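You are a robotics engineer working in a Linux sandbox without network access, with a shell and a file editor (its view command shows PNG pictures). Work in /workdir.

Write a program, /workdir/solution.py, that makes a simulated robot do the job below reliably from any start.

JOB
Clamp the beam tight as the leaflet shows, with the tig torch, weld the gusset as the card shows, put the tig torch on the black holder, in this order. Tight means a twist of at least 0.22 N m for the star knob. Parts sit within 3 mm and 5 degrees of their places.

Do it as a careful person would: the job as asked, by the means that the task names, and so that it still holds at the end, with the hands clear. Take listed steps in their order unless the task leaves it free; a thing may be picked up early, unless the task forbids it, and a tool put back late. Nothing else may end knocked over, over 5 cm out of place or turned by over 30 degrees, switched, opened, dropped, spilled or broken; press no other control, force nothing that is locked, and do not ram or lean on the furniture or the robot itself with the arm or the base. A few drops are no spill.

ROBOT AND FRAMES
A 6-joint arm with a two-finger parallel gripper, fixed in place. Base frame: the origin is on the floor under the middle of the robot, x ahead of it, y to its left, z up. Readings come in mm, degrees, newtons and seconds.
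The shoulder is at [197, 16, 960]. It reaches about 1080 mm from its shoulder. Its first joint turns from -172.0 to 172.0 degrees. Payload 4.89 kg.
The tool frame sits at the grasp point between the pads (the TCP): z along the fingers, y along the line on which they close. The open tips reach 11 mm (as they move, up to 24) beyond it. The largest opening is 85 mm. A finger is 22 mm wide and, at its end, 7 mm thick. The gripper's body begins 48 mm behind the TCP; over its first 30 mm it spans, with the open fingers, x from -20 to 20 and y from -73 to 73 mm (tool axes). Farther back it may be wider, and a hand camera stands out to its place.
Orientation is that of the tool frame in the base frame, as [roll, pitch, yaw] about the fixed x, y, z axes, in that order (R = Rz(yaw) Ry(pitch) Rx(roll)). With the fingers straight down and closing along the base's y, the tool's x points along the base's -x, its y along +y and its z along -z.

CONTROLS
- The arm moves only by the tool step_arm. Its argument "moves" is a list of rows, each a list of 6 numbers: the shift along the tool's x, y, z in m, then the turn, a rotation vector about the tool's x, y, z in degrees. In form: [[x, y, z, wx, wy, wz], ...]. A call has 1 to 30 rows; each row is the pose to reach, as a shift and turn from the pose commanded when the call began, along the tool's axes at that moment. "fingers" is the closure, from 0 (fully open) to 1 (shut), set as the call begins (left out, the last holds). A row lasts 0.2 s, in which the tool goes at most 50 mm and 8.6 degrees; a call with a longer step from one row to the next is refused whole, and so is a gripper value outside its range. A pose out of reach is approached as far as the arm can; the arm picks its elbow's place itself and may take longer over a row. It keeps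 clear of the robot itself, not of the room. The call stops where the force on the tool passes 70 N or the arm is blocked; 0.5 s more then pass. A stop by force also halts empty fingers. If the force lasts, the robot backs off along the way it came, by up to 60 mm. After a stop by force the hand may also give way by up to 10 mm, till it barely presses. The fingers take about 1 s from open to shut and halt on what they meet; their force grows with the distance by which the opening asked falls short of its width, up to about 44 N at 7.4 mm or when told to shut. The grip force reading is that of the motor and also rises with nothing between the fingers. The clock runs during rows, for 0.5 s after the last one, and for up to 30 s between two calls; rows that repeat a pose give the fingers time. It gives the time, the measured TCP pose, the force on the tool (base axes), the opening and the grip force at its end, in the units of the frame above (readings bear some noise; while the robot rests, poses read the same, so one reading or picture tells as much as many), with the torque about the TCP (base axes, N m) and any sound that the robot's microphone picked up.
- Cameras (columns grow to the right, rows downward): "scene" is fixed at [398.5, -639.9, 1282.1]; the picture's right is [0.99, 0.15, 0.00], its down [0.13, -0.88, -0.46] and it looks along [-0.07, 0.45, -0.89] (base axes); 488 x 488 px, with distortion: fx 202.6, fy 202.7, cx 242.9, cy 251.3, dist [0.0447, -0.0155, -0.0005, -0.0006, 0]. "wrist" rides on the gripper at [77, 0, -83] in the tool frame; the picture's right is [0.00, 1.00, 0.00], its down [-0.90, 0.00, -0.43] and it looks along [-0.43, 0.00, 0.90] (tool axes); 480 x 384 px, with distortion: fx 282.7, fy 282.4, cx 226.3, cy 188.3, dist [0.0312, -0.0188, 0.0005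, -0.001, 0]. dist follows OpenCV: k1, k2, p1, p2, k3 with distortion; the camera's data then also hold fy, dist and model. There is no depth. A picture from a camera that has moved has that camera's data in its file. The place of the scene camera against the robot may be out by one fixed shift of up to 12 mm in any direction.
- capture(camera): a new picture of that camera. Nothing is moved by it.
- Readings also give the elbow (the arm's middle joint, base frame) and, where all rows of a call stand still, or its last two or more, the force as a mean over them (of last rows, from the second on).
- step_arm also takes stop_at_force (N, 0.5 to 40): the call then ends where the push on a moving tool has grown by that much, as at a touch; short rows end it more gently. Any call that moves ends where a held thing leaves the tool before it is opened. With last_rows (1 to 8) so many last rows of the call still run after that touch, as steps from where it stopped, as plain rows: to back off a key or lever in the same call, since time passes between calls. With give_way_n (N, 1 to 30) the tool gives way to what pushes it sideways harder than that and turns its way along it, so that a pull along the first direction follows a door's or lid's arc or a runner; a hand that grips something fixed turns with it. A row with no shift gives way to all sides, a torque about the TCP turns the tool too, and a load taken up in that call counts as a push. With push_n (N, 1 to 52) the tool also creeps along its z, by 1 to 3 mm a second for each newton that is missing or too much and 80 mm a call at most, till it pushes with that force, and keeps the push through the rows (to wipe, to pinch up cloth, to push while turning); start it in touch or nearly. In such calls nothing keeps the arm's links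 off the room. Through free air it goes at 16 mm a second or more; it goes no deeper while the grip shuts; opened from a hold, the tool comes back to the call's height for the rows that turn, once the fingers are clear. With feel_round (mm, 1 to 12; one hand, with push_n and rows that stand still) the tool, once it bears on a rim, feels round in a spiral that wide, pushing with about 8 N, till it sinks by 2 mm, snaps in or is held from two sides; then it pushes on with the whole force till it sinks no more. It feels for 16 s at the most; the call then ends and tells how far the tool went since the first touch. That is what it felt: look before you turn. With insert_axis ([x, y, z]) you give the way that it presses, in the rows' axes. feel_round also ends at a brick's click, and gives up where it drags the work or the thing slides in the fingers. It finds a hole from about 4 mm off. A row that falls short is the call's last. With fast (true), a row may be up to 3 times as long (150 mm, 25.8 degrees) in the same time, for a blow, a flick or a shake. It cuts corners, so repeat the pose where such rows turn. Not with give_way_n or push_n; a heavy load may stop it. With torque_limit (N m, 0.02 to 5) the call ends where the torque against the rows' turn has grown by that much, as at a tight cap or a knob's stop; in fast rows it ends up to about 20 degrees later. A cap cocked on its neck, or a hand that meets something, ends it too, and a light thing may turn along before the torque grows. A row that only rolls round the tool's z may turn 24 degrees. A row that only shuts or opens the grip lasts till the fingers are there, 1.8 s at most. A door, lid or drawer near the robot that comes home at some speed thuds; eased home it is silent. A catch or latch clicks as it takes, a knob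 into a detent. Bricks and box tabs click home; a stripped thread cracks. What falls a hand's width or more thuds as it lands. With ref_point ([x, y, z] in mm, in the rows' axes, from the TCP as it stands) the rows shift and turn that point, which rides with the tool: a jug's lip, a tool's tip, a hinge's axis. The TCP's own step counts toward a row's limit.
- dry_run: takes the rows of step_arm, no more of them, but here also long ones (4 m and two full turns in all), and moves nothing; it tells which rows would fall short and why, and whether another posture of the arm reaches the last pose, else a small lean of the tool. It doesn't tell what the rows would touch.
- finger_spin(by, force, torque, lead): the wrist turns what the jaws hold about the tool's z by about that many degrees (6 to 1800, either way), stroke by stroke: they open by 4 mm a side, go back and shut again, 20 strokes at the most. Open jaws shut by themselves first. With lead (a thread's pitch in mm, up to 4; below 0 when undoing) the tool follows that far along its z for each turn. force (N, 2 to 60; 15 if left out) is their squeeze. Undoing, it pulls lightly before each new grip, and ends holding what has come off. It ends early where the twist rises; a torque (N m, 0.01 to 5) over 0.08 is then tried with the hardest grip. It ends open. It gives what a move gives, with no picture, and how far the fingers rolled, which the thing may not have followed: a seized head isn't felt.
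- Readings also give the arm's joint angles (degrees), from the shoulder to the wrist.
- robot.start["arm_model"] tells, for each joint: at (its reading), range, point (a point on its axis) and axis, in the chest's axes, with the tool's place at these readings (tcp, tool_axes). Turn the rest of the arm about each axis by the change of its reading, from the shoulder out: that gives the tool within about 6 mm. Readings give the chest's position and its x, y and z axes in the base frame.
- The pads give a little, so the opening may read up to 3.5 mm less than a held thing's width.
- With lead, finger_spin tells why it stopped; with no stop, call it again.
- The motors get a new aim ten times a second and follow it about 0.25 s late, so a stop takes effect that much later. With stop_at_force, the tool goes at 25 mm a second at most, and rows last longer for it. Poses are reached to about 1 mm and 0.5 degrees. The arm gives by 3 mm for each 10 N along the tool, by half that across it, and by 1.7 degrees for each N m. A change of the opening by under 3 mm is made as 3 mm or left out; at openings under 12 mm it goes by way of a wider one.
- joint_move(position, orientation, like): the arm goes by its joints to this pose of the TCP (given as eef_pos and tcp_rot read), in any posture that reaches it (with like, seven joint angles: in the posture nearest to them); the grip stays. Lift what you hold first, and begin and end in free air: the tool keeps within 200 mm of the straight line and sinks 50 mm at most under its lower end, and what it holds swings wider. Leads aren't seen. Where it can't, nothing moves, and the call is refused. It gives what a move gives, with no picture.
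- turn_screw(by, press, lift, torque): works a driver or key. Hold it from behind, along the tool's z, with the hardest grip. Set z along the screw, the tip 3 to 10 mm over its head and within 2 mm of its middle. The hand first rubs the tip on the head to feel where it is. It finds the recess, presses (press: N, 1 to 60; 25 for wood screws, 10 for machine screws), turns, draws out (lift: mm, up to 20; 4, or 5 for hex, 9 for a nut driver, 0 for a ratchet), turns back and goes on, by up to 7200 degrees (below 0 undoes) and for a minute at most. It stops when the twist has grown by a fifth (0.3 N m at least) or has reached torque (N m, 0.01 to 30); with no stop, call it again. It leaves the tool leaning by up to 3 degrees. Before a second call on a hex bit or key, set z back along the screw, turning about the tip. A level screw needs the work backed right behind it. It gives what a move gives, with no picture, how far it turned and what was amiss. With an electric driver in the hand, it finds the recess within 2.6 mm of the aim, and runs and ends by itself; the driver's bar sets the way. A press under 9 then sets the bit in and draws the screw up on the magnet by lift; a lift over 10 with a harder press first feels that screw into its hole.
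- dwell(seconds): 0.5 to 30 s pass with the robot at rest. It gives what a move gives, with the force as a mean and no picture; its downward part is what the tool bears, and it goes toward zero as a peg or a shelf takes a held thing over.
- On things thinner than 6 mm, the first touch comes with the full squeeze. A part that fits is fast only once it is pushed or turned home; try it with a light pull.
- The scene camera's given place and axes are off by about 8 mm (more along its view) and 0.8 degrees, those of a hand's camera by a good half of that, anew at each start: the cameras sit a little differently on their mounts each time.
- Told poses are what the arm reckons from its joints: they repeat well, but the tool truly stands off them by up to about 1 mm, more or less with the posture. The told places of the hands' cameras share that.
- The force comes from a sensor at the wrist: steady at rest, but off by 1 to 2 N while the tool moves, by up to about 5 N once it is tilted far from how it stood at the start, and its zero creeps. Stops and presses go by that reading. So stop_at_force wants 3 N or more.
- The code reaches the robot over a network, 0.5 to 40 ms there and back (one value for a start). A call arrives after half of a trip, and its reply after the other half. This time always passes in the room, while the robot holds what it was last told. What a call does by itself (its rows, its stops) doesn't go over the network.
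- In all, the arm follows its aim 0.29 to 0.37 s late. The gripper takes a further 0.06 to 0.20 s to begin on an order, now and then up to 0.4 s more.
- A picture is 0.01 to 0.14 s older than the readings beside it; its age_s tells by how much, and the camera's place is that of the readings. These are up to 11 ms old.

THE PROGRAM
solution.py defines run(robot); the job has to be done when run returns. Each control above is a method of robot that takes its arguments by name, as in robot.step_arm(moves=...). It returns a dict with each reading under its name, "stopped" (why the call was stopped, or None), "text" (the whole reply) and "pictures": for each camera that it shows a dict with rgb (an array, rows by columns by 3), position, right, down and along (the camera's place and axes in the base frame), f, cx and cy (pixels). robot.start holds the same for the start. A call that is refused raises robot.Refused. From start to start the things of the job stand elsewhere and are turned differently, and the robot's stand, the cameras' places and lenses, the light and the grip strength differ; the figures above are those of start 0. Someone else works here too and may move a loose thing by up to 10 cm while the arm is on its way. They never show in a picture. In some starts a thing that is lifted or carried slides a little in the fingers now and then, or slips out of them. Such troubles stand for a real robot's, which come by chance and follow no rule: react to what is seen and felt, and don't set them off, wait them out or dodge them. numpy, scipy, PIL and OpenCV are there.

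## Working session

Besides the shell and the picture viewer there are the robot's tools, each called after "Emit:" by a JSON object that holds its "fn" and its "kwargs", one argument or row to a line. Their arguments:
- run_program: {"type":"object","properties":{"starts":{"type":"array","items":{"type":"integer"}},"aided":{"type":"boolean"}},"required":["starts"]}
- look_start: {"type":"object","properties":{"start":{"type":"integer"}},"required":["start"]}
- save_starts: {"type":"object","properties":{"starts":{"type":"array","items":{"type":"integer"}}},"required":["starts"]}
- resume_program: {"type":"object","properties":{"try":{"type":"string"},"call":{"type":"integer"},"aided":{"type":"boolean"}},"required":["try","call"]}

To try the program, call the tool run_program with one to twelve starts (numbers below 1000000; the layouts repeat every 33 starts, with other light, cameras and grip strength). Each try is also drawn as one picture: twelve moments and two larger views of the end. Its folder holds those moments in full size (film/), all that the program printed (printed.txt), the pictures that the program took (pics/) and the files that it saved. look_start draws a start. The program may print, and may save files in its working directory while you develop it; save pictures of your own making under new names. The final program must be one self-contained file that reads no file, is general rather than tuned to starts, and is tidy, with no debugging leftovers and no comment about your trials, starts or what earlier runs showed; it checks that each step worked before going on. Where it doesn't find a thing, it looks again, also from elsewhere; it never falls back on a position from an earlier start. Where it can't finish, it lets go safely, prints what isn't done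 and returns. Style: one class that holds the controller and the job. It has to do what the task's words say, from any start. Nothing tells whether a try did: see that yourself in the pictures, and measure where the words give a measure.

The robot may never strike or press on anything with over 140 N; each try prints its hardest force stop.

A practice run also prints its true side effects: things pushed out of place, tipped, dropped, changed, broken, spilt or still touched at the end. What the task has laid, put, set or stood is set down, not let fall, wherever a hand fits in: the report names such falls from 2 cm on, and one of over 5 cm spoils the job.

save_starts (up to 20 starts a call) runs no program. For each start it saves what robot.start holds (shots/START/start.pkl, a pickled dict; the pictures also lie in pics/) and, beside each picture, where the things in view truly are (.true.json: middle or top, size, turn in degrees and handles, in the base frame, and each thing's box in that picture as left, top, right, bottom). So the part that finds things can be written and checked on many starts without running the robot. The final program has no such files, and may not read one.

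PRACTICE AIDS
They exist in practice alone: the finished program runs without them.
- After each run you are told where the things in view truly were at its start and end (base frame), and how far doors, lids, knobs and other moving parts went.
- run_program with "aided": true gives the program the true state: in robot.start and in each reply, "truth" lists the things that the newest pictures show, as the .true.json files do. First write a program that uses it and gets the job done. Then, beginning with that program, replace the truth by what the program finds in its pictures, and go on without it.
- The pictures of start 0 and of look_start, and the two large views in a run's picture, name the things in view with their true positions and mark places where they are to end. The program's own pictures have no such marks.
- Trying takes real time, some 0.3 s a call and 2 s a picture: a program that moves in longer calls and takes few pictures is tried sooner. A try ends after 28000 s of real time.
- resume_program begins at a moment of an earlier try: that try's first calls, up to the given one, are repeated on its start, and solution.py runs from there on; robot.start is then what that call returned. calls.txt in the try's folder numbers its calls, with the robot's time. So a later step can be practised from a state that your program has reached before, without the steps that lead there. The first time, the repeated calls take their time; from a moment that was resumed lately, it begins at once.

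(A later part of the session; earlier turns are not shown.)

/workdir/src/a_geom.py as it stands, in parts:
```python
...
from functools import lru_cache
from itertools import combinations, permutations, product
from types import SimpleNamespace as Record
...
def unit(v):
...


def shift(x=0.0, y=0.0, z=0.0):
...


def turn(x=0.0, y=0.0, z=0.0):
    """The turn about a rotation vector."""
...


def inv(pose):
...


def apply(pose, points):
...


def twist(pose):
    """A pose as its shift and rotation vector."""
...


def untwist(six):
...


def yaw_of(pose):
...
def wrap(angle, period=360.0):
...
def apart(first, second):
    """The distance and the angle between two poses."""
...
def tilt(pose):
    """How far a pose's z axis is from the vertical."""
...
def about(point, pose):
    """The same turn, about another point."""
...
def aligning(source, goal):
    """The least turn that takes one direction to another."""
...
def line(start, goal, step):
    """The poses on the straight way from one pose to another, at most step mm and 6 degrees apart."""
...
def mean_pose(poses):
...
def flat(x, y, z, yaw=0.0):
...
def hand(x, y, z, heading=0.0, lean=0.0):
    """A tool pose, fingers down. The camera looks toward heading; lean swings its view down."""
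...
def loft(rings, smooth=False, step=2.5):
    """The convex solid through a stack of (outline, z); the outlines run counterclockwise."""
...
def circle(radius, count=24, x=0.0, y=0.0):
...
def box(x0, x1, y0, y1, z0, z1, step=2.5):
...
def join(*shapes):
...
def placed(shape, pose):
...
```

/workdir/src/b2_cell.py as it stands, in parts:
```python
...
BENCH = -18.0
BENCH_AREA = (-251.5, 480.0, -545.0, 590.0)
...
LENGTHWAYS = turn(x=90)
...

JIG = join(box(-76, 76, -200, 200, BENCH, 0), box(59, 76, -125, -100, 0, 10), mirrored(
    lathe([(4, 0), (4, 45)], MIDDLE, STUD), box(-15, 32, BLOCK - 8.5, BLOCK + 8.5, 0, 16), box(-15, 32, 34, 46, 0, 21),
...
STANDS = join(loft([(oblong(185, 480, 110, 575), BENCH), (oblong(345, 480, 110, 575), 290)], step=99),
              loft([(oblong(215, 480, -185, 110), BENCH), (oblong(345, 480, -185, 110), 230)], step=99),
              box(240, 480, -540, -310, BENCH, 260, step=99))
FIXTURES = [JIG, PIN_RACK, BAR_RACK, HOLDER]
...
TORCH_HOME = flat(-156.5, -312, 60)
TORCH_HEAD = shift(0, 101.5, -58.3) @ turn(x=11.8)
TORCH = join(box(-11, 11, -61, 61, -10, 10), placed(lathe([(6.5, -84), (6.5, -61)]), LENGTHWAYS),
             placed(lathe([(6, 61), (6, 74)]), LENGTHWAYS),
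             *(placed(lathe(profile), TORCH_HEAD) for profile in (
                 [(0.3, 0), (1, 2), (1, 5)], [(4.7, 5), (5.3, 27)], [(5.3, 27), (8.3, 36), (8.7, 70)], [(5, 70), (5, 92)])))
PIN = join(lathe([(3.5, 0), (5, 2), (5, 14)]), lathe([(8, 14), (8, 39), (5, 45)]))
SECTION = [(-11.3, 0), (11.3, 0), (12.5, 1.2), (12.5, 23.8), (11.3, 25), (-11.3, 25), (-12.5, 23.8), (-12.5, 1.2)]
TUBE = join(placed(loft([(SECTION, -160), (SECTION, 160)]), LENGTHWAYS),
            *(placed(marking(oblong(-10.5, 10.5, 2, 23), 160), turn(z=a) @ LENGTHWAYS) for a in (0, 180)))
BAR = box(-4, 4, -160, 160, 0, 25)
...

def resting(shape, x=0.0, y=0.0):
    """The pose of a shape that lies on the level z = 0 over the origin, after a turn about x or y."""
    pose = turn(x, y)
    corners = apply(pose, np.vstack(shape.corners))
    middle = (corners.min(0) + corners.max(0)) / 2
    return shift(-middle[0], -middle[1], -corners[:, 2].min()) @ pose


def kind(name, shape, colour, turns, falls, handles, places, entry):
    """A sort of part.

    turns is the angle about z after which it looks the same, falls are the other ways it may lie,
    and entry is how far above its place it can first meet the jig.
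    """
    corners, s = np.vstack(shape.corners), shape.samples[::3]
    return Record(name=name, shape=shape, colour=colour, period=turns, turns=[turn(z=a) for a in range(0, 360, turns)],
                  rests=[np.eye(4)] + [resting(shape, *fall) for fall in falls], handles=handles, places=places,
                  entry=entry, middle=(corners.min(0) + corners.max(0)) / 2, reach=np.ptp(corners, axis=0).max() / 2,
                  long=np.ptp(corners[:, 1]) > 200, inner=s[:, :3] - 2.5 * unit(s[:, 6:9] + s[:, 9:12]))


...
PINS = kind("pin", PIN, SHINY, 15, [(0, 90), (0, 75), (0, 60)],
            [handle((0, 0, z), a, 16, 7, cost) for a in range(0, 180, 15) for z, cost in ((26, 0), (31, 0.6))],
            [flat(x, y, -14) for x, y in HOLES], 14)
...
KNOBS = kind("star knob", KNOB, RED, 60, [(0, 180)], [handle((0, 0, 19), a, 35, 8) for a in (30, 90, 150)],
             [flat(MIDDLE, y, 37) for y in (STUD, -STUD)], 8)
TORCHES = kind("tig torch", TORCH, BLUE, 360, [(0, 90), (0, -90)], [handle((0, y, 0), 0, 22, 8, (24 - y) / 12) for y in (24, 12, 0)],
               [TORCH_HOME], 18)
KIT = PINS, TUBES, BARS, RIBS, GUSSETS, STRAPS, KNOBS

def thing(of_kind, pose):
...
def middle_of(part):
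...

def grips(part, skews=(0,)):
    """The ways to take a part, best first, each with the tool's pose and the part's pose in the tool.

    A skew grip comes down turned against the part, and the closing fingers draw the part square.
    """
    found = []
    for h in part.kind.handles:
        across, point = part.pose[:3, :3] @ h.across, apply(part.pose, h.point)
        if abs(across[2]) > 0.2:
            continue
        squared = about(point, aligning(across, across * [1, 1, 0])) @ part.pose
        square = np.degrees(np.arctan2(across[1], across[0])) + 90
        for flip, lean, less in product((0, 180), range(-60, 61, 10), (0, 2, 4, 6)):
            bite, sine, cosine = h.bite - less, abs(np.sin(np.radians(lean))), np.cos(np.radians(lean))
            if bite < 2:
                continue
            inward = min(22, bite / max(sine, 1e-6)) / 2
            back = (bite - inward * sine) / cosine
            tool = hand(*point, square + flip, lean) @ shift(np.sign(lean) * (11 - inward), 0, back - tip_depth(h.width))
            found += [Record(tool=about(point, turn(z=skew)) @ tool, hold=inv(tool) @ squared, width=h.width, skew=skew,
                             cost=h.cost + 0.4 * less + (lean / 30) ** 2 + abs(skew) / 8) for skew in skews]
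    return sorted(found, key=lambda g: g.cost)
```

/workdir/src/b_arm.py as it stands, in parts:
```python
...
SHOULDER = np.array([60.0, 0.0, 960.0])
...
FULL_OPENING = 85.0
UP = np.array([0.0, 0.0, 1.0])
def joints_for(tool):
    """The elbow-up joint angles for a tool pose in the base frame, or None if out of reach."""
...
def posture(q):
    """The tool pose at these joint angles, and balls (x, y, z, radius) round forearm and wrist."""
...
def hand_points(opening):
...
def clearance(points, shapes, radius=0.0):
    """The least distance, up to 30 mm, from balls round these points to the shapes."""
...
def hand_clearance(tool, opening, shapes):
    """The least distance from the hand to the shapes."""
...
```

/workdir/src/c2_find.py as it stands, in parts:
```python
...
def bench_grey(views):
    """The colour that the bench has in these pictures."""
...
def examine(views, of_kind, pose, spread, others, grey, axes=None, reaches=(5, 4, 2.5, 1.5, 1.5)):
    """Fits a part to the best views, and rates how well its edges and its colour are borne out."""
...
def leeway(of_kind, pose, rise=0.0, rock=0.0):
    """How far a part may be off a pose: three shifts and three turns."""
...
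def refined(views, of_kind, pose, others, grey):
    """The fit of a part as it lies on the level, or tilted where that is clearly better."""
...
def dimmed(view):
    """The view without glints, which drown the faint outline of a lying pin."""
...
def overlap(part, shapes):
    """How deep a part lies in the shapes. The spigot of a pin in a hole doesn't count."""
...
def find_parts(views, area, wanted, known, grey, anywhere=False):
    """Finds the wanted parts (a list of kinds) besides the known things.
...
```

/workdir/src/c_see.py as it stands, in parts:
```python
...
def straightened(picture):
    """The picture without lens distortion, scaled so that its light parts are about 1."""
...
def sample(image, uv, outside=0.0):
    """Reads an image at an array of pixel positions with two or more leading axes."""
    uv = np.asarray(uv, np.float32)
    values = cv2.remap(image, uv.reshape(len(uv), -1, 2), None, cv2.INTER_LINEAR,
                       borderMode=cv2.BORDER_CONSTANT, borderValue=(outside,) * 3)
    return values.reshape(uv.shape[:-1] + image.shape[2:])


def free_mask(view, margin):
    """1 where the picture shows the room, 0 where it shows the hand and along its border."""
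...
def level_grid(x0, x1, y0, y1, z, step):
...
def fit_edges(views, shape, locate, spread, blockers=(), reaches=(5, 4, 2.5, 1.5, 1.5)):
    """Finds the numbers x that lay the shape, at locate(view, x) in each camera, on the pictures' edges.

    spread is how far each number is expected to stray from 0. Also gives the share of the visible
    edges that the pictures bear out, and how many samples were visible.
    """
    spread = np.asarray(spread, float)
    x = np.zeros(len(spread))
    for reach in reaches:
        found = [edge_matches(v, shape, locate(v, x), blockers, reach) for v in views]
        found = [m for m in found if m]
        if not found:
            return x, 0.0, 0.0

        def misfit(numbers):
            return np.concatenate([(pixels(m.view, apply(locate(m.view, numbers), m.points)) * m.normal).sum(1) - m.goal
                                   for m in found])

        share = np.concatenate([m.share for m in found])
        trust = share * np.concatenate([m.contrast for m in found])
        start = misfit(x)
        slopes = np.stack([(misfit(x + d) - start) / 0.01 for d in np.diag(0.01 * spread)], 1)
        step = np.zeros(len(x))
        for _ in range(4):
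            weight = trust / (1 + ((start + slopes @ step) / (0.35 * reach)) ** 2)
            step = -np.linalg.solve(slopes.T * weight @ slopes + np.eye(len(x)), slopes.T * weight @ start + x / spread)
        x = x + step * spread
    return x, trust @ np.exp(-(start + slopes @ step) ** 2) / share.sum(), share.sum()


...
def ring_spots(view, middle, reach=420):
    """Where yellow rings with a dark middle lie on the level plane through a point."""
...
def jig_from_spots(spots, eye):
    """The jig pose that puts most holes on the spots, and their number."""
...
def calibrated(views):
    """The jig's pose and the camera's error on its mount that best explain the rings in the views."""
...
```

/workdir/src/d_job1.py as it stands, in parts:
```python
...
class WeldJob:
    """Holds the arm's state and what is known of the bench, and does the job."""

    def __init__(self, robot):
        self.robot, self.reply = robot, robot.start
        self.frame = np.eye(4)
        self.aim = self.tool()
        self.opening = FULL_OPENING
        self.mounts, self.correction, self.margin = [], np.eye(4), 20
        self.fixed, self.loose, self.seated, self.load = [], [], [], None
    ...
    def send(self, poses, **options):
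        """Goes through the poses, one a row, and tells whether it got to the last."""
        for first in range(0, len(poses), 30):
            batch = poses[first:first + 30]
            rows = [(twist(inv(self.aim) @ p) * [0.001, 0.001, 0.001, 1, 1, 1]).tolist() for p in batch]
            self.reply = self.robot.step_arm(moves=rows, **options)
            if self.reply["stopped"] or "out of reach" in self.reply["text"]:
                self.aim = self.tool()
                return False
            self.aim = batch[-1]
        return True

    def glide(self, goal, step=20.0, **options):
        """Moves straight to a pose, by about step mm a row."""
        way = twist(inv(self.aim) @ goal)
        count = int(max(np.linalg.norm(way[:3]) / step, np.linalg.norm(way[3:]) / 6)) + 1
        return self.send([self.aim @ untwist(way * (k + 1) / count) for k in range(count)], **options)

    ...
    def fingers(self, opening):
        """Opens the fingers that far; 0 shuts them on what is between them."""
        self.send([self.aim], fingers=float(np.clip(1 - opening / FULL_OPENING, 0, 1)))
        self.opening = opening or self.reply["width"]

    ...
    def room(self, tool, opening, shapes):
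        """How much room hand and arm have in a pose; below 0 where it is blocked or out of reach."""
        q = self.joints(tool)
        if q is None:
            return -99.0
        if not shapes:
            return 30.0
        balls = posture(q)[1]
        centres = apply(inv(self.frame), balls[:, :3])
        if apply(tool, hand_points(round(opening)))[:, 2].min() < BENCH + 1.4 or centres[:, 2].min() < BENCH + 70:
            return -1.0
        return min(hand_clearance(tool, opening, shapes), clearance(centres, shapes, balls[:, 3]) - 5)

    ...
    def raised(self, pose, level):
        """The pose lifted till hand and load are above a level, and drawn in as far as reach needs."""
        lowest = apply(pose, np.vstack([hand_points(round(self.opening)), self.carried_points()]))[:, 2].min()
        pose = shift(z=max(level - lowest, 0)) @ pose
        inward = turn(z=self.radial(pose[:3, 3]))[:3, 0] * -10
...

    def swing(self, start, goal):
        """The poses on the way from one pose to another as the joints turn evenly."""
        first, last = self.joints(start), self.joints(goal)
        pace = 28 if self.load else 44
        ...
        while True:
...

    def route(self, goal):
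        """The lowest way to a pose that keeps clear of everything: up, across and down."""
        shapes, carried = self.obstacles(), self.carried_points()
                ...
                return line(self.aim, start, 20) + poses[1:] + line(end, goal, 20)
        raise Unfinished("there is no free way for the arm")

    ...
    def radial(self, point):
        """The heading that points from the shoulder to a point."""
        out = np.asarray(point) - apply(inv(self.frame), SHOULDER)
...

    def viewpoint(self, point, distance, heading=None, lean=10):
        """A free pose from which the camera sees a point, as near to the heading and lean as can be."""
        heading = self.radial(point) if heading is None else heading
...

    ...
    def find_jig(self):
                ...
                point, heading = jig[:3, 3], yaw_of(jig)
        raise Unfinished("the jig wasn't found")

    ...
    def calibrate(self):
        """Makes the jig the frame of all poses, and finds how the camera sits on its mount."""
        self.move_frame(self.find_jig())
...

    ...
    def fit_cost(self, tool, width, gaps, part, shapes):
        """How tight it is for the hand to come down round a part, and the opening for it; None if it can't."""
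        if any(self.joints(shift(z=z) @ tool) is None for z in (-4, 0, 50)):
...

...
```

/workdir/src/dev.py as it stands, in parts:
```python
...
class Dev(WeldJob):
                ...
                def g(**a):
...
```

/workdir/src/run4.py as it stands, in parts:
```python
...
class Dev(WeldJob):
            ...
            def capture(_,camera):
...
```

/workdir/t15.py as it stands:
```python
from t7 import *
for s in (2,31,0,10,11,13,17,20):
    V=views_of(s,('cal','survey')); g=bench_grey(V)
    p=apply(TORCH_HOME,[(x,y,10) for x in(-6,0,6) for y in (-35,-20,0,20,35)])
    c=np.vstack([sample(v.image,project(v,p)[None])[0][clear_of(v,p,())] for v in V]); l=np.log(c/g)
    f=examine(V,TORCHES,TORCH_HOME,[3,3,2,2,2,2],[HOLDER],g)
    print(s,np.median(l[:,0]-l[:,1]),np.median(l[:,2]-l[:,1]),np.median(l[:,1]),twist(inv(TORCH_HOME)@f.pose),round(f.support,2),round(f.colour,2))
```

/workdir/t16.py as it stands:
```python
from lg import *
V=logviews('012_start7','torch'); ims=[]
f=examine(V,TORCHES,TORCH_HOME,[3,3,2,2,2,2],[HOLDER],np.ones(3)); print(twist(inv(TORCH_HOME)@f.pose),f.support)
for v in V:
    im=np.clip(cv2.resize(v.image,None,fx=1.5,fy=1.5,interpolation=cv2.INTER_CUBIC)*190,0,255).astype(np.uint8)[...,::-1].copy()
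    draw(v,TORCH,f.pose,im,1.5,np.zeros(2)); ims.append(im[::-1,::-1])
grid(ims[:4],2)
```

View /workdir/v/a.png

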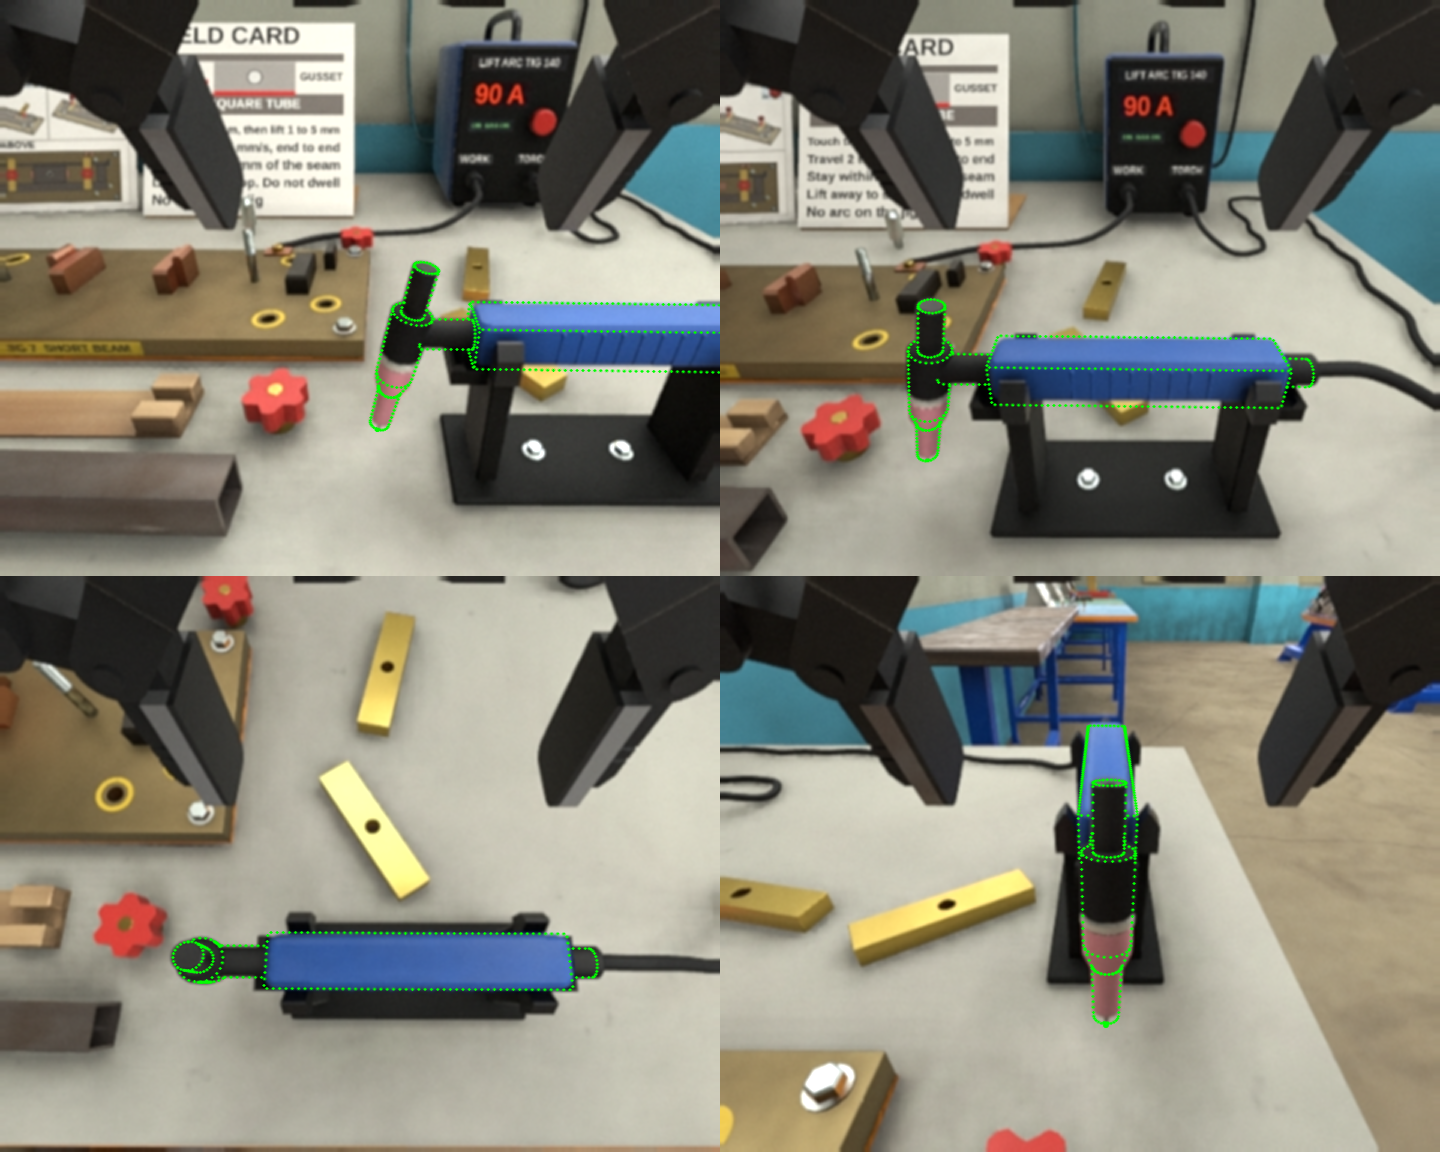

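```bash
cd /workdir && python3 - <<'EOF'
p='src/b2_cell.py'; s=open(p).read()
s=s.replace('''SECTION = [(-11.3, 0), (11.3, 0), (12.5, 1.2), (12.5, 23.8), (11.3, 25), (-11.3, 25), (-12.5, 23.8), (-12.5, 1.2)]
TUBE = join(placed(loft([(SECTION, -160), (SECTION, 160)]), LENGTHWAYS),
''','''TUBE = join(beam(12.5, 160, 0, 25, 1.2),
''')
s=s.replace("TORCH = join(box(-11, 11, -61, 61, -10, 10), placed","TORCH = join(beam(11, 61, -10, 10, 1.8), placed")
s=s.replace('''JIG = join(''','''def beam(x, y, z0, z1, bevel):
    """A box that reaches x and y to either side, with its long edges bevelled."""
    half = [(x - bevel, z0), (x, z0 + bevel), (x, z1 - bevel), (x - bevel, z1)]
    section = half + [(-a, b) for a, b in half[::-1]]
    return placed(loft([(section, -y), (section, y)]), LENGTHWAYS)


JIG = join(''')
s=s.replace('''KIT = PINS''','''TORCHES.inner = TORCHES.inner[np.abs(TORCHES.inner[:, 1]) < 58]
KIT = PINS''')
open(p,'w').write(s)
EOF
python3 t15.py; python3 t16.py
cat > src/d_job.py <<'EOF'


# -------------------------------------------------------------------------------------- the job

CAMERA = np.array([77.0, 0.0, -83.0])
SIGHT = unit([-0.25, 0.0, 0.97])
HOVER = 42.0
SEARCH_AREA = (-262, 215, -500, 590)
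PROBES = [(0, 0)] + [radius * way for radius, count in ((1.6, 4), (3.2, 8)) for way in circle(1, count)]
TIGHT = 0.36
SEAM_X, SEAM_END, SEAM_Z = -16.0, 45.0, 25.0
ARC_GAP, WELD_STEP = 3.0, 1.25


class WeldJob:
    """Holds the arm's state and what is known of the bench, and does the job."""

    def __init__(self, robot):
        self.robot, self.reply = robot, robot.start
        self.frame = np.eye(4)
        self.aim = self.tool()
        self.opening = FULL_OPENING
        self.mounts, self.correction, self.margin, self.grey = [], np.eye(4), 20, np.ones(3)
        self.fixed, self.loose, self.seated, self.load = [], [], [], None

    # ---- moving

    def tool(self):
        pose = shift(*self.reply["eef_pos"])
        pose[:3, :3] = Rotation.from_euler("xyz", self.reply["tcp_rot"], degrees=True).as_matrix()
        return inv(self.frame) @ pose

    def joints(self, pose):
        return joints_for(self.frame @ pose)

    def send(self, poses, **options):
        """Goes through the poses, one a row, and tells whether it got to the last."""
        for first in range(0, len(poses), 30):
            batch = poses[first:first + 30]
            rows = [(twist(inv(self.aim) @ p) * [0.001, 0.001, 0.001, 1, 1, 1]).tolist() for p in batch]
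            self.reply = self.robot.step_arm(moves=rows, **options)
            if self.reply["stopped"] or "out of reach" in self.reply["text"]:
                self.aim = self.tool()
                return False
            self.aim = mean_pose([batch[-1], self.tool()])
        return True

    def glide(self, goal, step=20.0):
        """Moves straight to a pose, by about step mm a row."""
        return self.send(line(self.aim, goal, step))

    def rise(self, height, step=15.0):
        return self.glide(shift(z=height) @ self.aim, step)

    def feel(self, goal, step, force):
        """Moves straight to a pose till the tool meets something, and tells whether it got there."""
        start = self.aim
        if self.send(line(start, goal, step), stop_at_force=force):
            return True
        if "row's line" in self.reply["text"]:
            way = twist(inv(start) @ goal)
            share = twist(inv(start) @ self.tool())[:3] @ way[:3] / (way[:3] @ way[:3])
            self.aim = start @ untwist(share * way)
        return False

    def fingers(self, opening):
        """Opens the fingers that far; 0 shuts them on what is between them."""
        aim = self.aim
        if self.send([aim], fingers=float(np.clip(1 - opening / FULL_OPENING, 0, 1))):
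            self.aim = aim
        self.opening = opening or self.reply["width"]

    def things(self, but=None):
        return [t for t in self.loose + self.seated if t is not but]

    def obstacles(self, but=None):
        return self.fixed + [t.body for t in self.things(but)]

    def room(self, tool, opening, shapes):
        """How much room hand and arm have in a pose; below 0 where it is blocked or out of reach."""
        q = self.joints(tool)
        if q is None:
            return -99.0
        if not shapes:
            return 30.0
        balls = posture(q)[1]
        centres = apply(inv(self.frame), balls[:, :3])
        if apply(tool, hand_points(round(opening)))[:, 2].min() < BENCH + 1.4 or centres[:, 2].min() < BENCH + 70:
            return -1.0
        return min(hand_clearance(tool, opening, shapes), clearance(centres, shapes, balls[:, 3]) - 5)

    def carried_points(self):
        return apply(self.load.hold, self.load.kind.shape.samples[::3, :3]) if self.load else np.zeros((0, 3))

    def raised(self, pose, level):
        """The pose lifted till hand and load are above a level, and drawn in as far as reach needs."""
        lowest = apply(pose, np.vstack([hand_points(round(self.opening)), self.carried_points()]))[:, 2].min()
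        pose = shift(z=max(level - lowest, 0)) @ pose
        inward = turn(z=self.radial(pose[:3, 3]))[:3, 0] * -10
        return next((p for p in (shift(*inward * k) @ pose for k in range(12)) if self.joints(p) is not None), None)

    def swing(self, start, goal):
        """The poses on the way from one pose to another as the joints turn evenly."""
        first, last = self.joints(start), self.joints(goal)
        pace = 28 if self.load else 44
        count = int(max(np.abs(last - first).max() / 8, apart(start, goal)[0] / pace)) + 1
        while True:
            poses = [inv(self.frame) @ posture(q)[0] for q in np.linspace(first, last, count + 1)]
            if all((apart(a, b) < (pace, 8)).all() for a, b in zip(poses, poses[1:])):
                return poses
            count += 1 + count // 8

    def route(self, goal):
        """The lowest way to a pose that keeps clear of everything: up, across and down."""
        shapes, carried = self.obstacles(), self.carried_points()
        for level in (20, 42, 60, 80, 110, 140, 190, 260, 330):
            start, end = self.raised(self.aim, level), self.raised(goal, level)
            if start is None or end is None:
                continue
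            poses = self.swing(start, end)
            checks = poses + [mean_pose(pair) for pair in zip(poses, poses[1:])]
            if all(self.room(p, self.opening, shapes) > 10 and (not self.load or clearance(apply(p, carried), shapes) > 10)
                   for p in checks):
                return line(self.aim, start, 20) + poses[1:] + line(end, goal, 20) + [goal]
        raise RuntimeError("there is no free way for the arm")

    def travel(self, goal):
        """Goes to a pose, and tells whether it got there with what it holds."""
        for _ in range(3):
            arrived = self.send(self.route(goal))
            if self.dropped():
                return False
            if arrived:
                return True
            self.rise(25)
        raise RuntimeError("the arm is blocked")

    # ---- looking

    def look(self):
        picture = self.robot.capture(camera="wrist")["pictures"]["wrist"]
        told = shift(*picture["position"])
        told[:3, :3] = Rotation.from_matrix(np.array([picture[k] for k in ("right", "down", "along")]).T).as_matrix()
        told = inv(self.frame) @ told
        self.mounts.append(inv(self.tool()) @ told)
        image = straightened(picture)
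        view = Record(image=image, edges=image, f=picture["f"], centre=np.array([picture["cx"], picture["cy"]]),
                      pose=told @ self.correction, tool=told @ inv(mean_pose(self.mounts[:40])), opening=self.reply["width"])
        view.free = free_mask(view, self.margin)
        return view

    def radial(self, point):
        """The heading that points from the shoulder to a point."""
        out = np.asarray(point) - apply(inv(self.frame), SHOULDER)
        return np.degrees(np.arctan2(out[1], out[0]))

    def viewpoint(self, point, distance, heading=None, lean=10):
        """A free pose from which the camera sees a point, as near to the heading and lean as can be."""
        heading = self.radial(point) if heading is None else heading
        options = [(abs(tip) + abs(off) / 2 + more / 3, distance + more, heading + off, lean + tip)
                   for tip in range(-70, 31, 10) for off in (0, -30, 30, -60, 60, -90, 90, -135, 135, 180)
                   for more in (0, 50, 110, 200)]
        shapes = self.obstacles()
        for _, away, toward, slant in sorted(options):
            pose = hand(*point, toward, slant) @ shift(*(-away * SIGHT - CAMERA))
            if -52 < slant < 45 and self.joints(shift(z=30) @ pose) is not None and self.room(pose, FULL_OPENING, shapes) > 20:
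                return pose
        return None

    def look_at(self, *targets):
        """Takes a picture of each target (point, distance, heading, lean) that can be seen."""
        if self.opening < FULL_OPENING:
            self.fingers(FULL_OPENING)
        poses = [self.viewpoint(*target) for target in targets]
        return [self.look() for pose in poses if pose is not None and self.travel(pose)]

    def find_jig(self):
        bearing = self.radial(self.aim[:3, 3])
        for radius, heading in product((720, 560, 880), sorted((0, -25, 25, -50, 50), key=lambda h: abs(h - bearing))):
            point = apply(flat(SHOULDER[0], 0, 760, heading), (radius, 0, 0))
            for needed, distance in ((3, 420), (6, 380)):
                found = [jig_from_spots(ring_spots(view, point), view.pose[:3, 3])
                         for view in self.look_at((point, distance, heading))]
                jig, count = found[0] if found else (None, 0)
                if count >= 5:
                    yield jig
                if count < needed:
                    break
                point, heading = jig[:3, 3], yaw_of(jig)

    def move_frame(self, pose):
        self.frame, self.aim = self.frame @ pose, inv(pose) @ self.aim

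    def calibrate(self):
        """Makes the jig the frame of all poses, and finds how the camera sits on its mount."""
        for jig in self.find_jig():
            self.move_frame(jig)
            self.fixed = FIXTURES + [STANDS, placed(TORCH, TORCH_HOME)]
            views = self.look_at(*(((x, y, 0), *rest) for x, y, *rest in (
                (-10, 140, 300, -90, 0), (-35, 145, 165, -90, 0), (-35, 145, 165, 0, 0), (-10, 140, 215, 0, 25),
                (-35, 145, 165, 90, 0), (-10, 0, 330, 90, -10), (-35, -145, 165, 90, 0), (-35, -145, 165, 0, 0),
                (-10, -140, 215, 0, -25), (-35, -145, 165, -90, 0))))
            found = calibrated(views)
            if found and found.error < 0.6:
                self.move_frame(found.jig)
                self.correction, self.margin = found.mount, 4
                self.fixed, self.loose = FIXTURES + [STANDS], [thing(TORCHES, TORCH_HOME)]
                for view in views:
                    view.pose, view.tool = inv(found.jig) @ view.pose @ found.mount, inv(found.jig) @ view.tool
                    view.free = free_mask(view, self.margin)
                return views
            self.move_frame(inv(jig))
            self.fixed = []
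        raise RuntimeError("the jig wasn't found")

    def missing(self):
        """The kinds of the parts whose whereabouts aren't known, one entry for each part."""
        return [k for k in (*KIT, TORCHES) for _ in range(len(k.places) - sum(t.kind is k for t in self.things()))]

    def scan(self, area, rows, columns, distance, slant=0):
        """Takes pictures all over an area of the bench."""
        xs, ys = (lo + (np.arange(n) + 0.5) / n * (hi - lo) for lo, hi, n in zip(area[::2], area[1::2], (rows, columns)))
        points = [(x, y, BENCH) for k, x in enumerate(xs) for y in ys[::-1 if k % 2 else 1]]
        return self.look_at(*((p, distance, self.radial(p) + slant, 10 - abs(slant) / 3) for p in points))

    def survey(self, views=()):
        """Looks over the whole bench for the missing parts; again and from elsewhere if some stay missing."""
        views = list(views)
        for columns, distance, slant, anywhere in ((7, 300, 0, False), (8, 230, 50, False), (6, 260, -50, True)):
            views += self.scan(SEARCH_AREA, 3, columns, distance, slant)
            self.grey = bench_grey(views)
            self.loose += find_parts(views, SEARCH_AREA, self.missing(), self.things(), self.grey, anywhere)
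            if not self.missing():
                return

    def close_views(self, part, count):
        """Takes pictures of a part from near by: of both ends of a long one, else from count sides."""
        middle = middle_of(part)
        if part.kind.long:
            across = self.radial(middle) + wrap(yaw_of(part.pose) - self.radial(middle), 180)
            return self.look_at(*((apply(part.pose, (0, y, 12)), 185, across + side, 0)
                                  for y in (-140, 140) for side in (-45, 45)[:count // 2]))
        return self.look_at(*((middle, 165, self.radial(middle) + side, lean)
                              for side, lean in ((-70, -12), (70, -12), (0, -20), (0, 35))[:count]))

    def search(self, of_kind, point, radius, views=(), anywhere=False):
        """Looks round a point for one part that isn't accounted for."""
        spots = np.add.outer(point[:2], (-radius, radius))
        area = np.clip(spots.ravel(), np.repeat(SEARCH_AREA[::2], 2), np.repeat(SEARCH_AREA[1::2], 2))
        if not views:
            wide = np.clip(area + of_kind.reach / 2 * np.array([-1, 1, -1, 1]), -500, (215, 215, 590, 590))
            views = self.scan(wide, 2, 2 + of_kind.long, 260)
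        found = find_parts(views, area, [of_kind], self.things(), self.grey, anywhere)
        self.loose += found
        return found[0] if found else None

    def forget(self, part):
        self.loose = [t for t in self.loose if t is not part]

    def locate(self, part, anywhere=False):
        """Measures a loose part from near by. If it is gone, it is looked for round about."""
        of_kind, middle = part.kind, middle_of(part)
        lying = of_kind is PINS and tilt(part.pose) > 10
        views = self.close_views(part, 4 if lying or anywhere else 2)
        self.forget(part)
        if lying or anywhere and not of_kind.long:
            found = self.search(of_kind, middle, 25, views, anywhere)
        else:
            fit = refined(views, of_kind, part.pose, self.obstacles(), self.grey)
            found = thing(of_kind, fit.pose) if fit.sure and fit.support > 0.45 else None
            self.loose += [found] if found else []
        if found:
            found.measured = True
        else:
            self.search(of_kind, middle, 125, anywhere=anywhere)
        return found

    # ---- planning

    def fit_cost(self, tool, width, gaps, part, shapes):
        """How tight it is for the hand to come down round a part, and the opening for it; None if it can't."""
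        if any(self.joints(shift(z=z) @ tool) is None for z in (-4, 0, 50)):
            return None
        options = []
        for gap in gaps:
            opening = min(max(width + 2 * gap, 14), FULL_OPENING)
            room = self.room(tool, opening, shapes)
            if room > 1.2 and hand_clearance(tool, opening, [part]) > 1.2:
                room = min(room, *(self.room(shift(z=z) @ tool, opening, shapes) for z in (20, 45)))
                if room > 1.2:
                    options.append((0.6 * max(4.5 - room, 0) + 0.25 * (gaps[0] - gap), opening))
            if options and options[-1][0] < 0.01:
                break
        return min(options, default=None)

    def taking(self, part, grip, shapes):
        """How tight it is to take a part with a grip, and the opening for it; None if it can't be done."""
        if not hasattr(grip, "taking"):
            skew = np.radians(abs(grip.skew))
            width = grip.width / np.cos(skew) + 22 * np.tan(skew)
            grip.taking = self.fit_cost(grip.tool, width, (7, 4.5, 2.5), part.body, shapes)
            if grip.skew and grip.taking and overlap(thing(part.kind, grip.tool @ grip.hold), shapes) > 0:
                grip.taking = None
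        return grip.taking

    def plan(self, part, options, places, most_tilt=60):
        """The best of the grips that takes a part to one of the places, or None."""
        shapes, best, known = self.obstacles(but=part), None, {}
        for grip in options:
            if best and grip.cost + 0.4 >= best.cost:
                break
            ends = [(place, place @ inv(grip.hold)) for place in places]
            ends = [(place, tool) for place, tool in ends if tool[2, 2] < 0 and tilt(tool) < most_tilt]
            if not ends or not self.taking(part, grip, shapes):
                continue
            roll = self.joints(grip.tool)[5]
            for place, tool in ends:
                q = self.joints(tool)
                if q is None:
                    continue
                cost = grip.cost + grip.taking[0] + (tilt(tool) / 30) ** 2 + (abs(roll) + abs(q[5]) + abs(q[5] - roll)) / 900
                if best and cost >= best.cost:
                    continue
                key = tool.round(1).tobytes()
                if key not in known:
                    known[key] = self.fit_cost(tool, grip.width, (4, 2.5), placed(part.kind.shape, place), shapes)
                if known[key] and (not best or cost + known[key][0] < best.cost):
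                    best = Record(part=part, grip=grip, opening=grip.taking[1], place=place, release=known[key][1],
                                  cost=cost + known[key][0], parking=False)
        return best

    def plan_seating(self, part, place):
        options = grips(part)
        if part.kind is TORCHES:
            options = [g for g in options if g.hold[0, 1] > 0.99]
        return self.plan(part, options, [place @ t for t in part.kind.turns], 3 if part.kind is KNOBS else 60)

    def free_spots(self, part, rest):
        """The poses in which a part could be laid on the open bench, the handiest first."""
        shapes, shoulder, middle = self.obstacles(but=part), apply(inv(self.frame), SHOULDER), middle_of(part)
        spots = level_grid(-210, 160, -460, 560, BENCH, 30).reshape(-1, 3)
        far = np.linalg.norm((spots - shoulder)[:, :2], axis=1)
        effort = np.linalg.norm(spots - middle, axis=1) + 6 * np.maximum(np.abs(far - 660) - 170, 0)
        corners = np.vstack(part.kind.shape.corners)
        for spot in spots[np.argsort(effort)]:
            if clearance(spot[None] + 8 * UP, shapes, 20) < 25:
                continue
            for yaw in sorted(range(-180, 180, 30), key=abs):
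                place = flat(*spot, yaw) @ rest
                low, high = apply(place, corners).min(0), apply(place, corners).max(0)
                if ((low[:2] - BENCH_AREA[::2] > 20).all() and (BENCH_AREA[1::2] - high[:2] > 20).all()
                        and clearance(apply(place, part.kind.inner), shapes) > 22):
                    yield place

    def plan_parking(self, part, target=None):
        """A plan that lays a part on the open bench, from where it can go on to its target."""
        shapes = self.obstacles(but=part)
        options = list(islice((g for g in grips(part, (0, -15, 15, -30, 30)) if self.taking(part, g, shapes)), 12))
        for rest in landings(part) if options else ():
            for place in islice(self.free_spots(part, rest), 150):
                plan = self.plan(part, options, [place], 65)
                if not plan:
                    continue
                self.forget(part)
                onward = target is None or rest[2, 2] < 0.9 and part.kind is not PINS or self.plan_seating(thing(part.kind, place), target)
                self.loose.append(part)
                if onward:
                    plan.parking = True
                    return plan
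        return None

    def next_move(self, of_kind, place):
        """A plan that seats a part of this kind or, failing that, one that makes it possible."""
        parts = sorted((t for t in self.loose if t.kind is of_kind),
                       key=lambda t: (tilt(t.pose) > 10, not t.measured, apart(t.pose, place)[0]))
        plans = []
        for plan in filter(None, (self.plan_seating(part, place) for part in parts)):
            plans.append(plan)
            if plan.cost < 1.5 or plan.part.measured:
                return plan
        if plans:
            return min(plans, key=lambda p: p.cost)
        neighbours = [t for part in parts for t in self.loose
                      if t.kind not in (of_kind, TORCHES) and overlap(part, [t.body]) > -25]
        moves = chain((self.plan_parking(part, place) for part in parts), map(self.plan_parking, neighbours))
        return next(filter(None, moves), None)

    # ---- handling

    def dropped(self):
        """Tells whether the load has left the fingers, and if so finds it again."""
        if not self.load or abs(self.reply["width"] - self.load.width) < 5 and "left the tool" not in self.reply["text"]:
            return False
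        part, self.load = thing(self.load.kind, self.tool() @ self.load.hold), None
        print(f"The {part.kind.name} slipped out of the fingers.")
        self.opening = self.reply["width"]
        self.rise(HOVER)
        self.loose.append(part)
        self.locate(part, anywhere=True)
        return True

    def take(self, plan):
        """Takes a part up, after a last look at it. If that fails, it is located anew."""
        part, grip = plan.part, plan.grip
        self.travel(shift(z=HOVER) @ grip.tool)
        self.fingers(plan.opening)
        fit = self.sight(part, leeway(part.kind, part.pose))
        distance, angle = apart(fit.pose, part.pose)
        if fit.sure and distance < 3.5 and angle * part.kind.reach < 250:
            tool = grip.tool if part.kind.long or tilt(part.pose) > 10 else fit.pose @ inv(part.pose) @ grip.tool
            self.glide(shift(z=HOVER - 12) @ tool)
            self.feel(tool, 4, 7)
            if apart(self.tool(), tool)[0] < 3:
                self.fingers(0)
                if abs(self.reply["width"] - grip.width) < 3:
                    x, _, z = (inv(self.tool()) @ tool)[:3, 3]
                    self.load = Record(kind=part.kind, hold=shift(x, 0, z) @ grip.hold, width=self.reply["width"])
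                    self.forget(part)
                    self.rise(32, 8)
                    return not self.dropped()
                self.fingers(plan.opening)
            self.rise(HOVER)
        self.locate(part)
        return False

    def sight(self, part, spread):
        """Fits a part to one new picture."""
        view = self.look()
        view = dimmed(view) if part.kind is PINS and tilt(part.pose) > 10 else view
        return examine([view], part.kind, part.pose, spread, self.obstacles(but=part), self.grey)

    def check_hold(self):
        """Looks whether the load has slid between the pads."""
        view, load = self.look(), self.load
        pose = view.tool @ load.hold
        fit = examine([view], load.kind, pose, [0.3 if load.kind.long else 3, 0, 3, 0, 5, 0], (), self.grey,
                      view.tool, (10, 7, 4, 2.5, 1.5))
        corners = np.vstack(load.kind.shape.corners)
        if fit.support > 0.45 and np.linalg.norm(apply(fit.pose, corners) - apply(pose, corners), axis=1).max() > 2:
            load.hold = inv(view.tool) @ fit.pose

    def over(self, place, height):
        """The tool's pose that holds the load at a height above a place."""
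        return shift(z=height) @ place @ inv(self.load.hold)

    def height(self, place):
        return (self.tool() @ self.load.hold)[2, 3] - place[2, 3]

    def lower(self, place, enough):
        """Lowers the load till it bears, giving way to the sides; tells whether it got near enough to its place."""
        goal = self.over(place, -4)
        for _ in range(5):
            before = self.height(place)
            self.feel(goal, 1.5, 6)
            if self.height(place) < enough or self.height(place) > before - 0.6:
                break
            goal = shift(z=-4 - self.height(place)) @ self.tool()
        return self.height(place) < enough

    def release(self, plan):
        """Lets go of the load and draws the hand up."""
        part = thing(self.load.kind, plan.place)
        self.load = None
        self.fingers(plan.release)
        self.rise(HOVER, 8)
        return part

    def put(self, plan):
        """Brings the load to its place and sets it down. Gives the part, or None if it was lost on the way."""
        of_kind, place = self.load.kind, plan.place
        entry = 4 if plan.parking else of_kind.entry
        if not self.travel(self.over(place, entry + 12)):
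            return None
        self.check_hold()
        enough = 12 if plan.parking or of_kind is KNOBS else min(entry / 2, 4)
        for x, y in PROBES:
            self.glide(self.over(shift(x, y) @ place, entry + 3), 8)
            down = self.lower(shift(x, y) @ place, enough)
            if self.dropped():
                return None
            if down or of_kind is PINS and self.height(place) < 8:
                break
            self.rise(entry + 3 - self.height(place), 8)
        else:
            return self.put_aside()
        if of_kind is KNOBS and not plan.parking:
            self.tighten(plan)
        return self.release(plan)

    def put_aside(self):
        """Lays the load on the open bench."""
        part = thing(self.load.kind, self.tool() @ self.load.hold)
        grip = Record(tool=self.tool(), hold=self.load.hold, width=self.load.width, cost=0, taking=(0, self.opening))
        for rest in landings(part)[::-1]:
            for place in islice(self.free_spots(part, rest), 200):
                plan = self.plan(part, [grip], [place], 65)
                if plan:
                    plan.parking = True
                    part = self.put(plan)
                    self.loose += [part] if part else []
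                    return None
        raise RuntimeError(f"there is no room to lay the {part.kind.name} down")

    def tighten(self, plan):
        """Runs the held knob down its stud till the twist says that it is tight."""
        self.send([self.aim] * 3, push_n=15, feel_round=4)
        upright = plan.place @ inv(self.load.hold)
        for _ in range(8):
            self.reply = self.robot.finger_spin(by=1440, force=25, torque=TIGHT, lead=1.25)
            self.aim = self.tool()
            if "tight" in self.reply["text"]:
                return
            upright = about(plan.place[:3, 3], turn(z=yaw_of(self.aim) - yaw_of(upright))) @ upright
            self.glide(shift(z=self.aim[2, 3] - upright[2, 3]) @ upright)

    def sits(self, part):
        """Looks whether a part that was just let go sits in its place."""
        return True

    def install(self, of_kind, place):
        """Brings one part of a kind to a place in the jig."""
        for _ in range(14):
            if not any(t.kind is of_kind for t in self.loose):
                self.survey()
            plan = self.next_move(of_kind, place)
            if plan is None:
                raise RuntimeError(f"no {of_kind.name} is to be had")
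            if not plan.part.measured and (plan.part.kind.long or tilt(plan.part.pose) > 10 or plan.cost > 1.5):
                self.locate(plan.part)
                continue
            part = self.put(plan) if self.take(plan) else None
            if part and not plan.parking and self.sits(part):
                self.seated.append(part)
                return
            if part:
                self.loose.append(part)
                self.locate(part, anywhere=not plan.parking)
        raise RuntimeError(f"the {of_kind.name} wouldn't go into its place")
EOF
python3 - <<'EOF'
p='/workdir/src/a_geom.py'; s=open(p).read()
s=s.replace("from itertools import combinations, permutations, product","from itertools import chain, combinations, islice, permutations, product")
open(p,'w').write(s)
p='/workdir/src/b2_cell.py'; s=open(p).read()
s=s.replace('''def resting(shape, x=0.0, y=0.0):
    """The pose of a shape that lies on the level z = 0 over the origin, after a turn about x or y."""
    pose = turn(x, y)
''','''def resting(shape, pose):
    """The pose of a shape, turned like this, that lies on the level z = 0 over the origin."""
''')
s=s.replace("[resting(shape, *fall) for fall in falls]","[resting(shape, turn(*fall)) for fall in falls]")
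s=s.replace('''def grips(''','''def landings(part):
    """The ways to lay a part down: a quarter turn nearer to upright if it has fallen over, and as it lies."""
    ways = np.vstack([np.eye(3), -np.eye(3)]) @ part.pose[:3, :3].T
    as_it_lies = aligning(ways[ways[:, 2].argmax()], UP) @ part.pose
    poses = [as_it_lies]
    if as_it_lies[2, 2] < 0.5 and part.kind is not PINS:
        poses.insert(0, aligning(as_it_lies[:3, 2 if as_it_lies[2, 2] > -0.5 else 0], UP) @ as_it_lies)
    return [resting(part.kind.shape, pose) for pose in poses]


def grips(''')
open(p,'w').write(s)
EOF
```

```text
2 -0.44021723 0.60999036 -0.49305075 [ 0.02  0.51  0.04  0.05  0.39 -0.26] 0.51 0.94
31 -0.40435845 0.58716714 -0.47047693 [ 0.43  0.57 -0.35  0.35 -0.12  0.21] 0.53 0.93
0 -0.4220267 0.597653 -0.39780748 [-0.23  0.07 -0.3   0.11 -0.   -0.23] 0.52 0.94
10 -0.44627634 0.61279726 -0.4983874 [ 0.41  0.24 -1.73  0.64  0.36 -0.04] 0.55 0.94
11 -0.42683092 0.58583784 -0.47724354 [-0.14  0.37  0.52  0.03  0.35 -0.36] 0.55 0.94
13 -0.41339272 0.57751715 -0.4514114 [-0.18  0.86  0.52  0.05  0.1  -0.21] 0.57 0.93
17 -0.40341341 0.5762766 -0.43754157 [ 0.15  0.25  1.36 -0.33  0.3  -0.01] 0.56 0.94
20 -0.4300794 0.5989619 -0.40605396 [-0.41 -0.46  0.15  0.23  0.33 -0.21] 0.53 0.94
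[-0.02  0.43 -0.32 -0.04  0.31 -0.1 ] 0.5860436725947791
```

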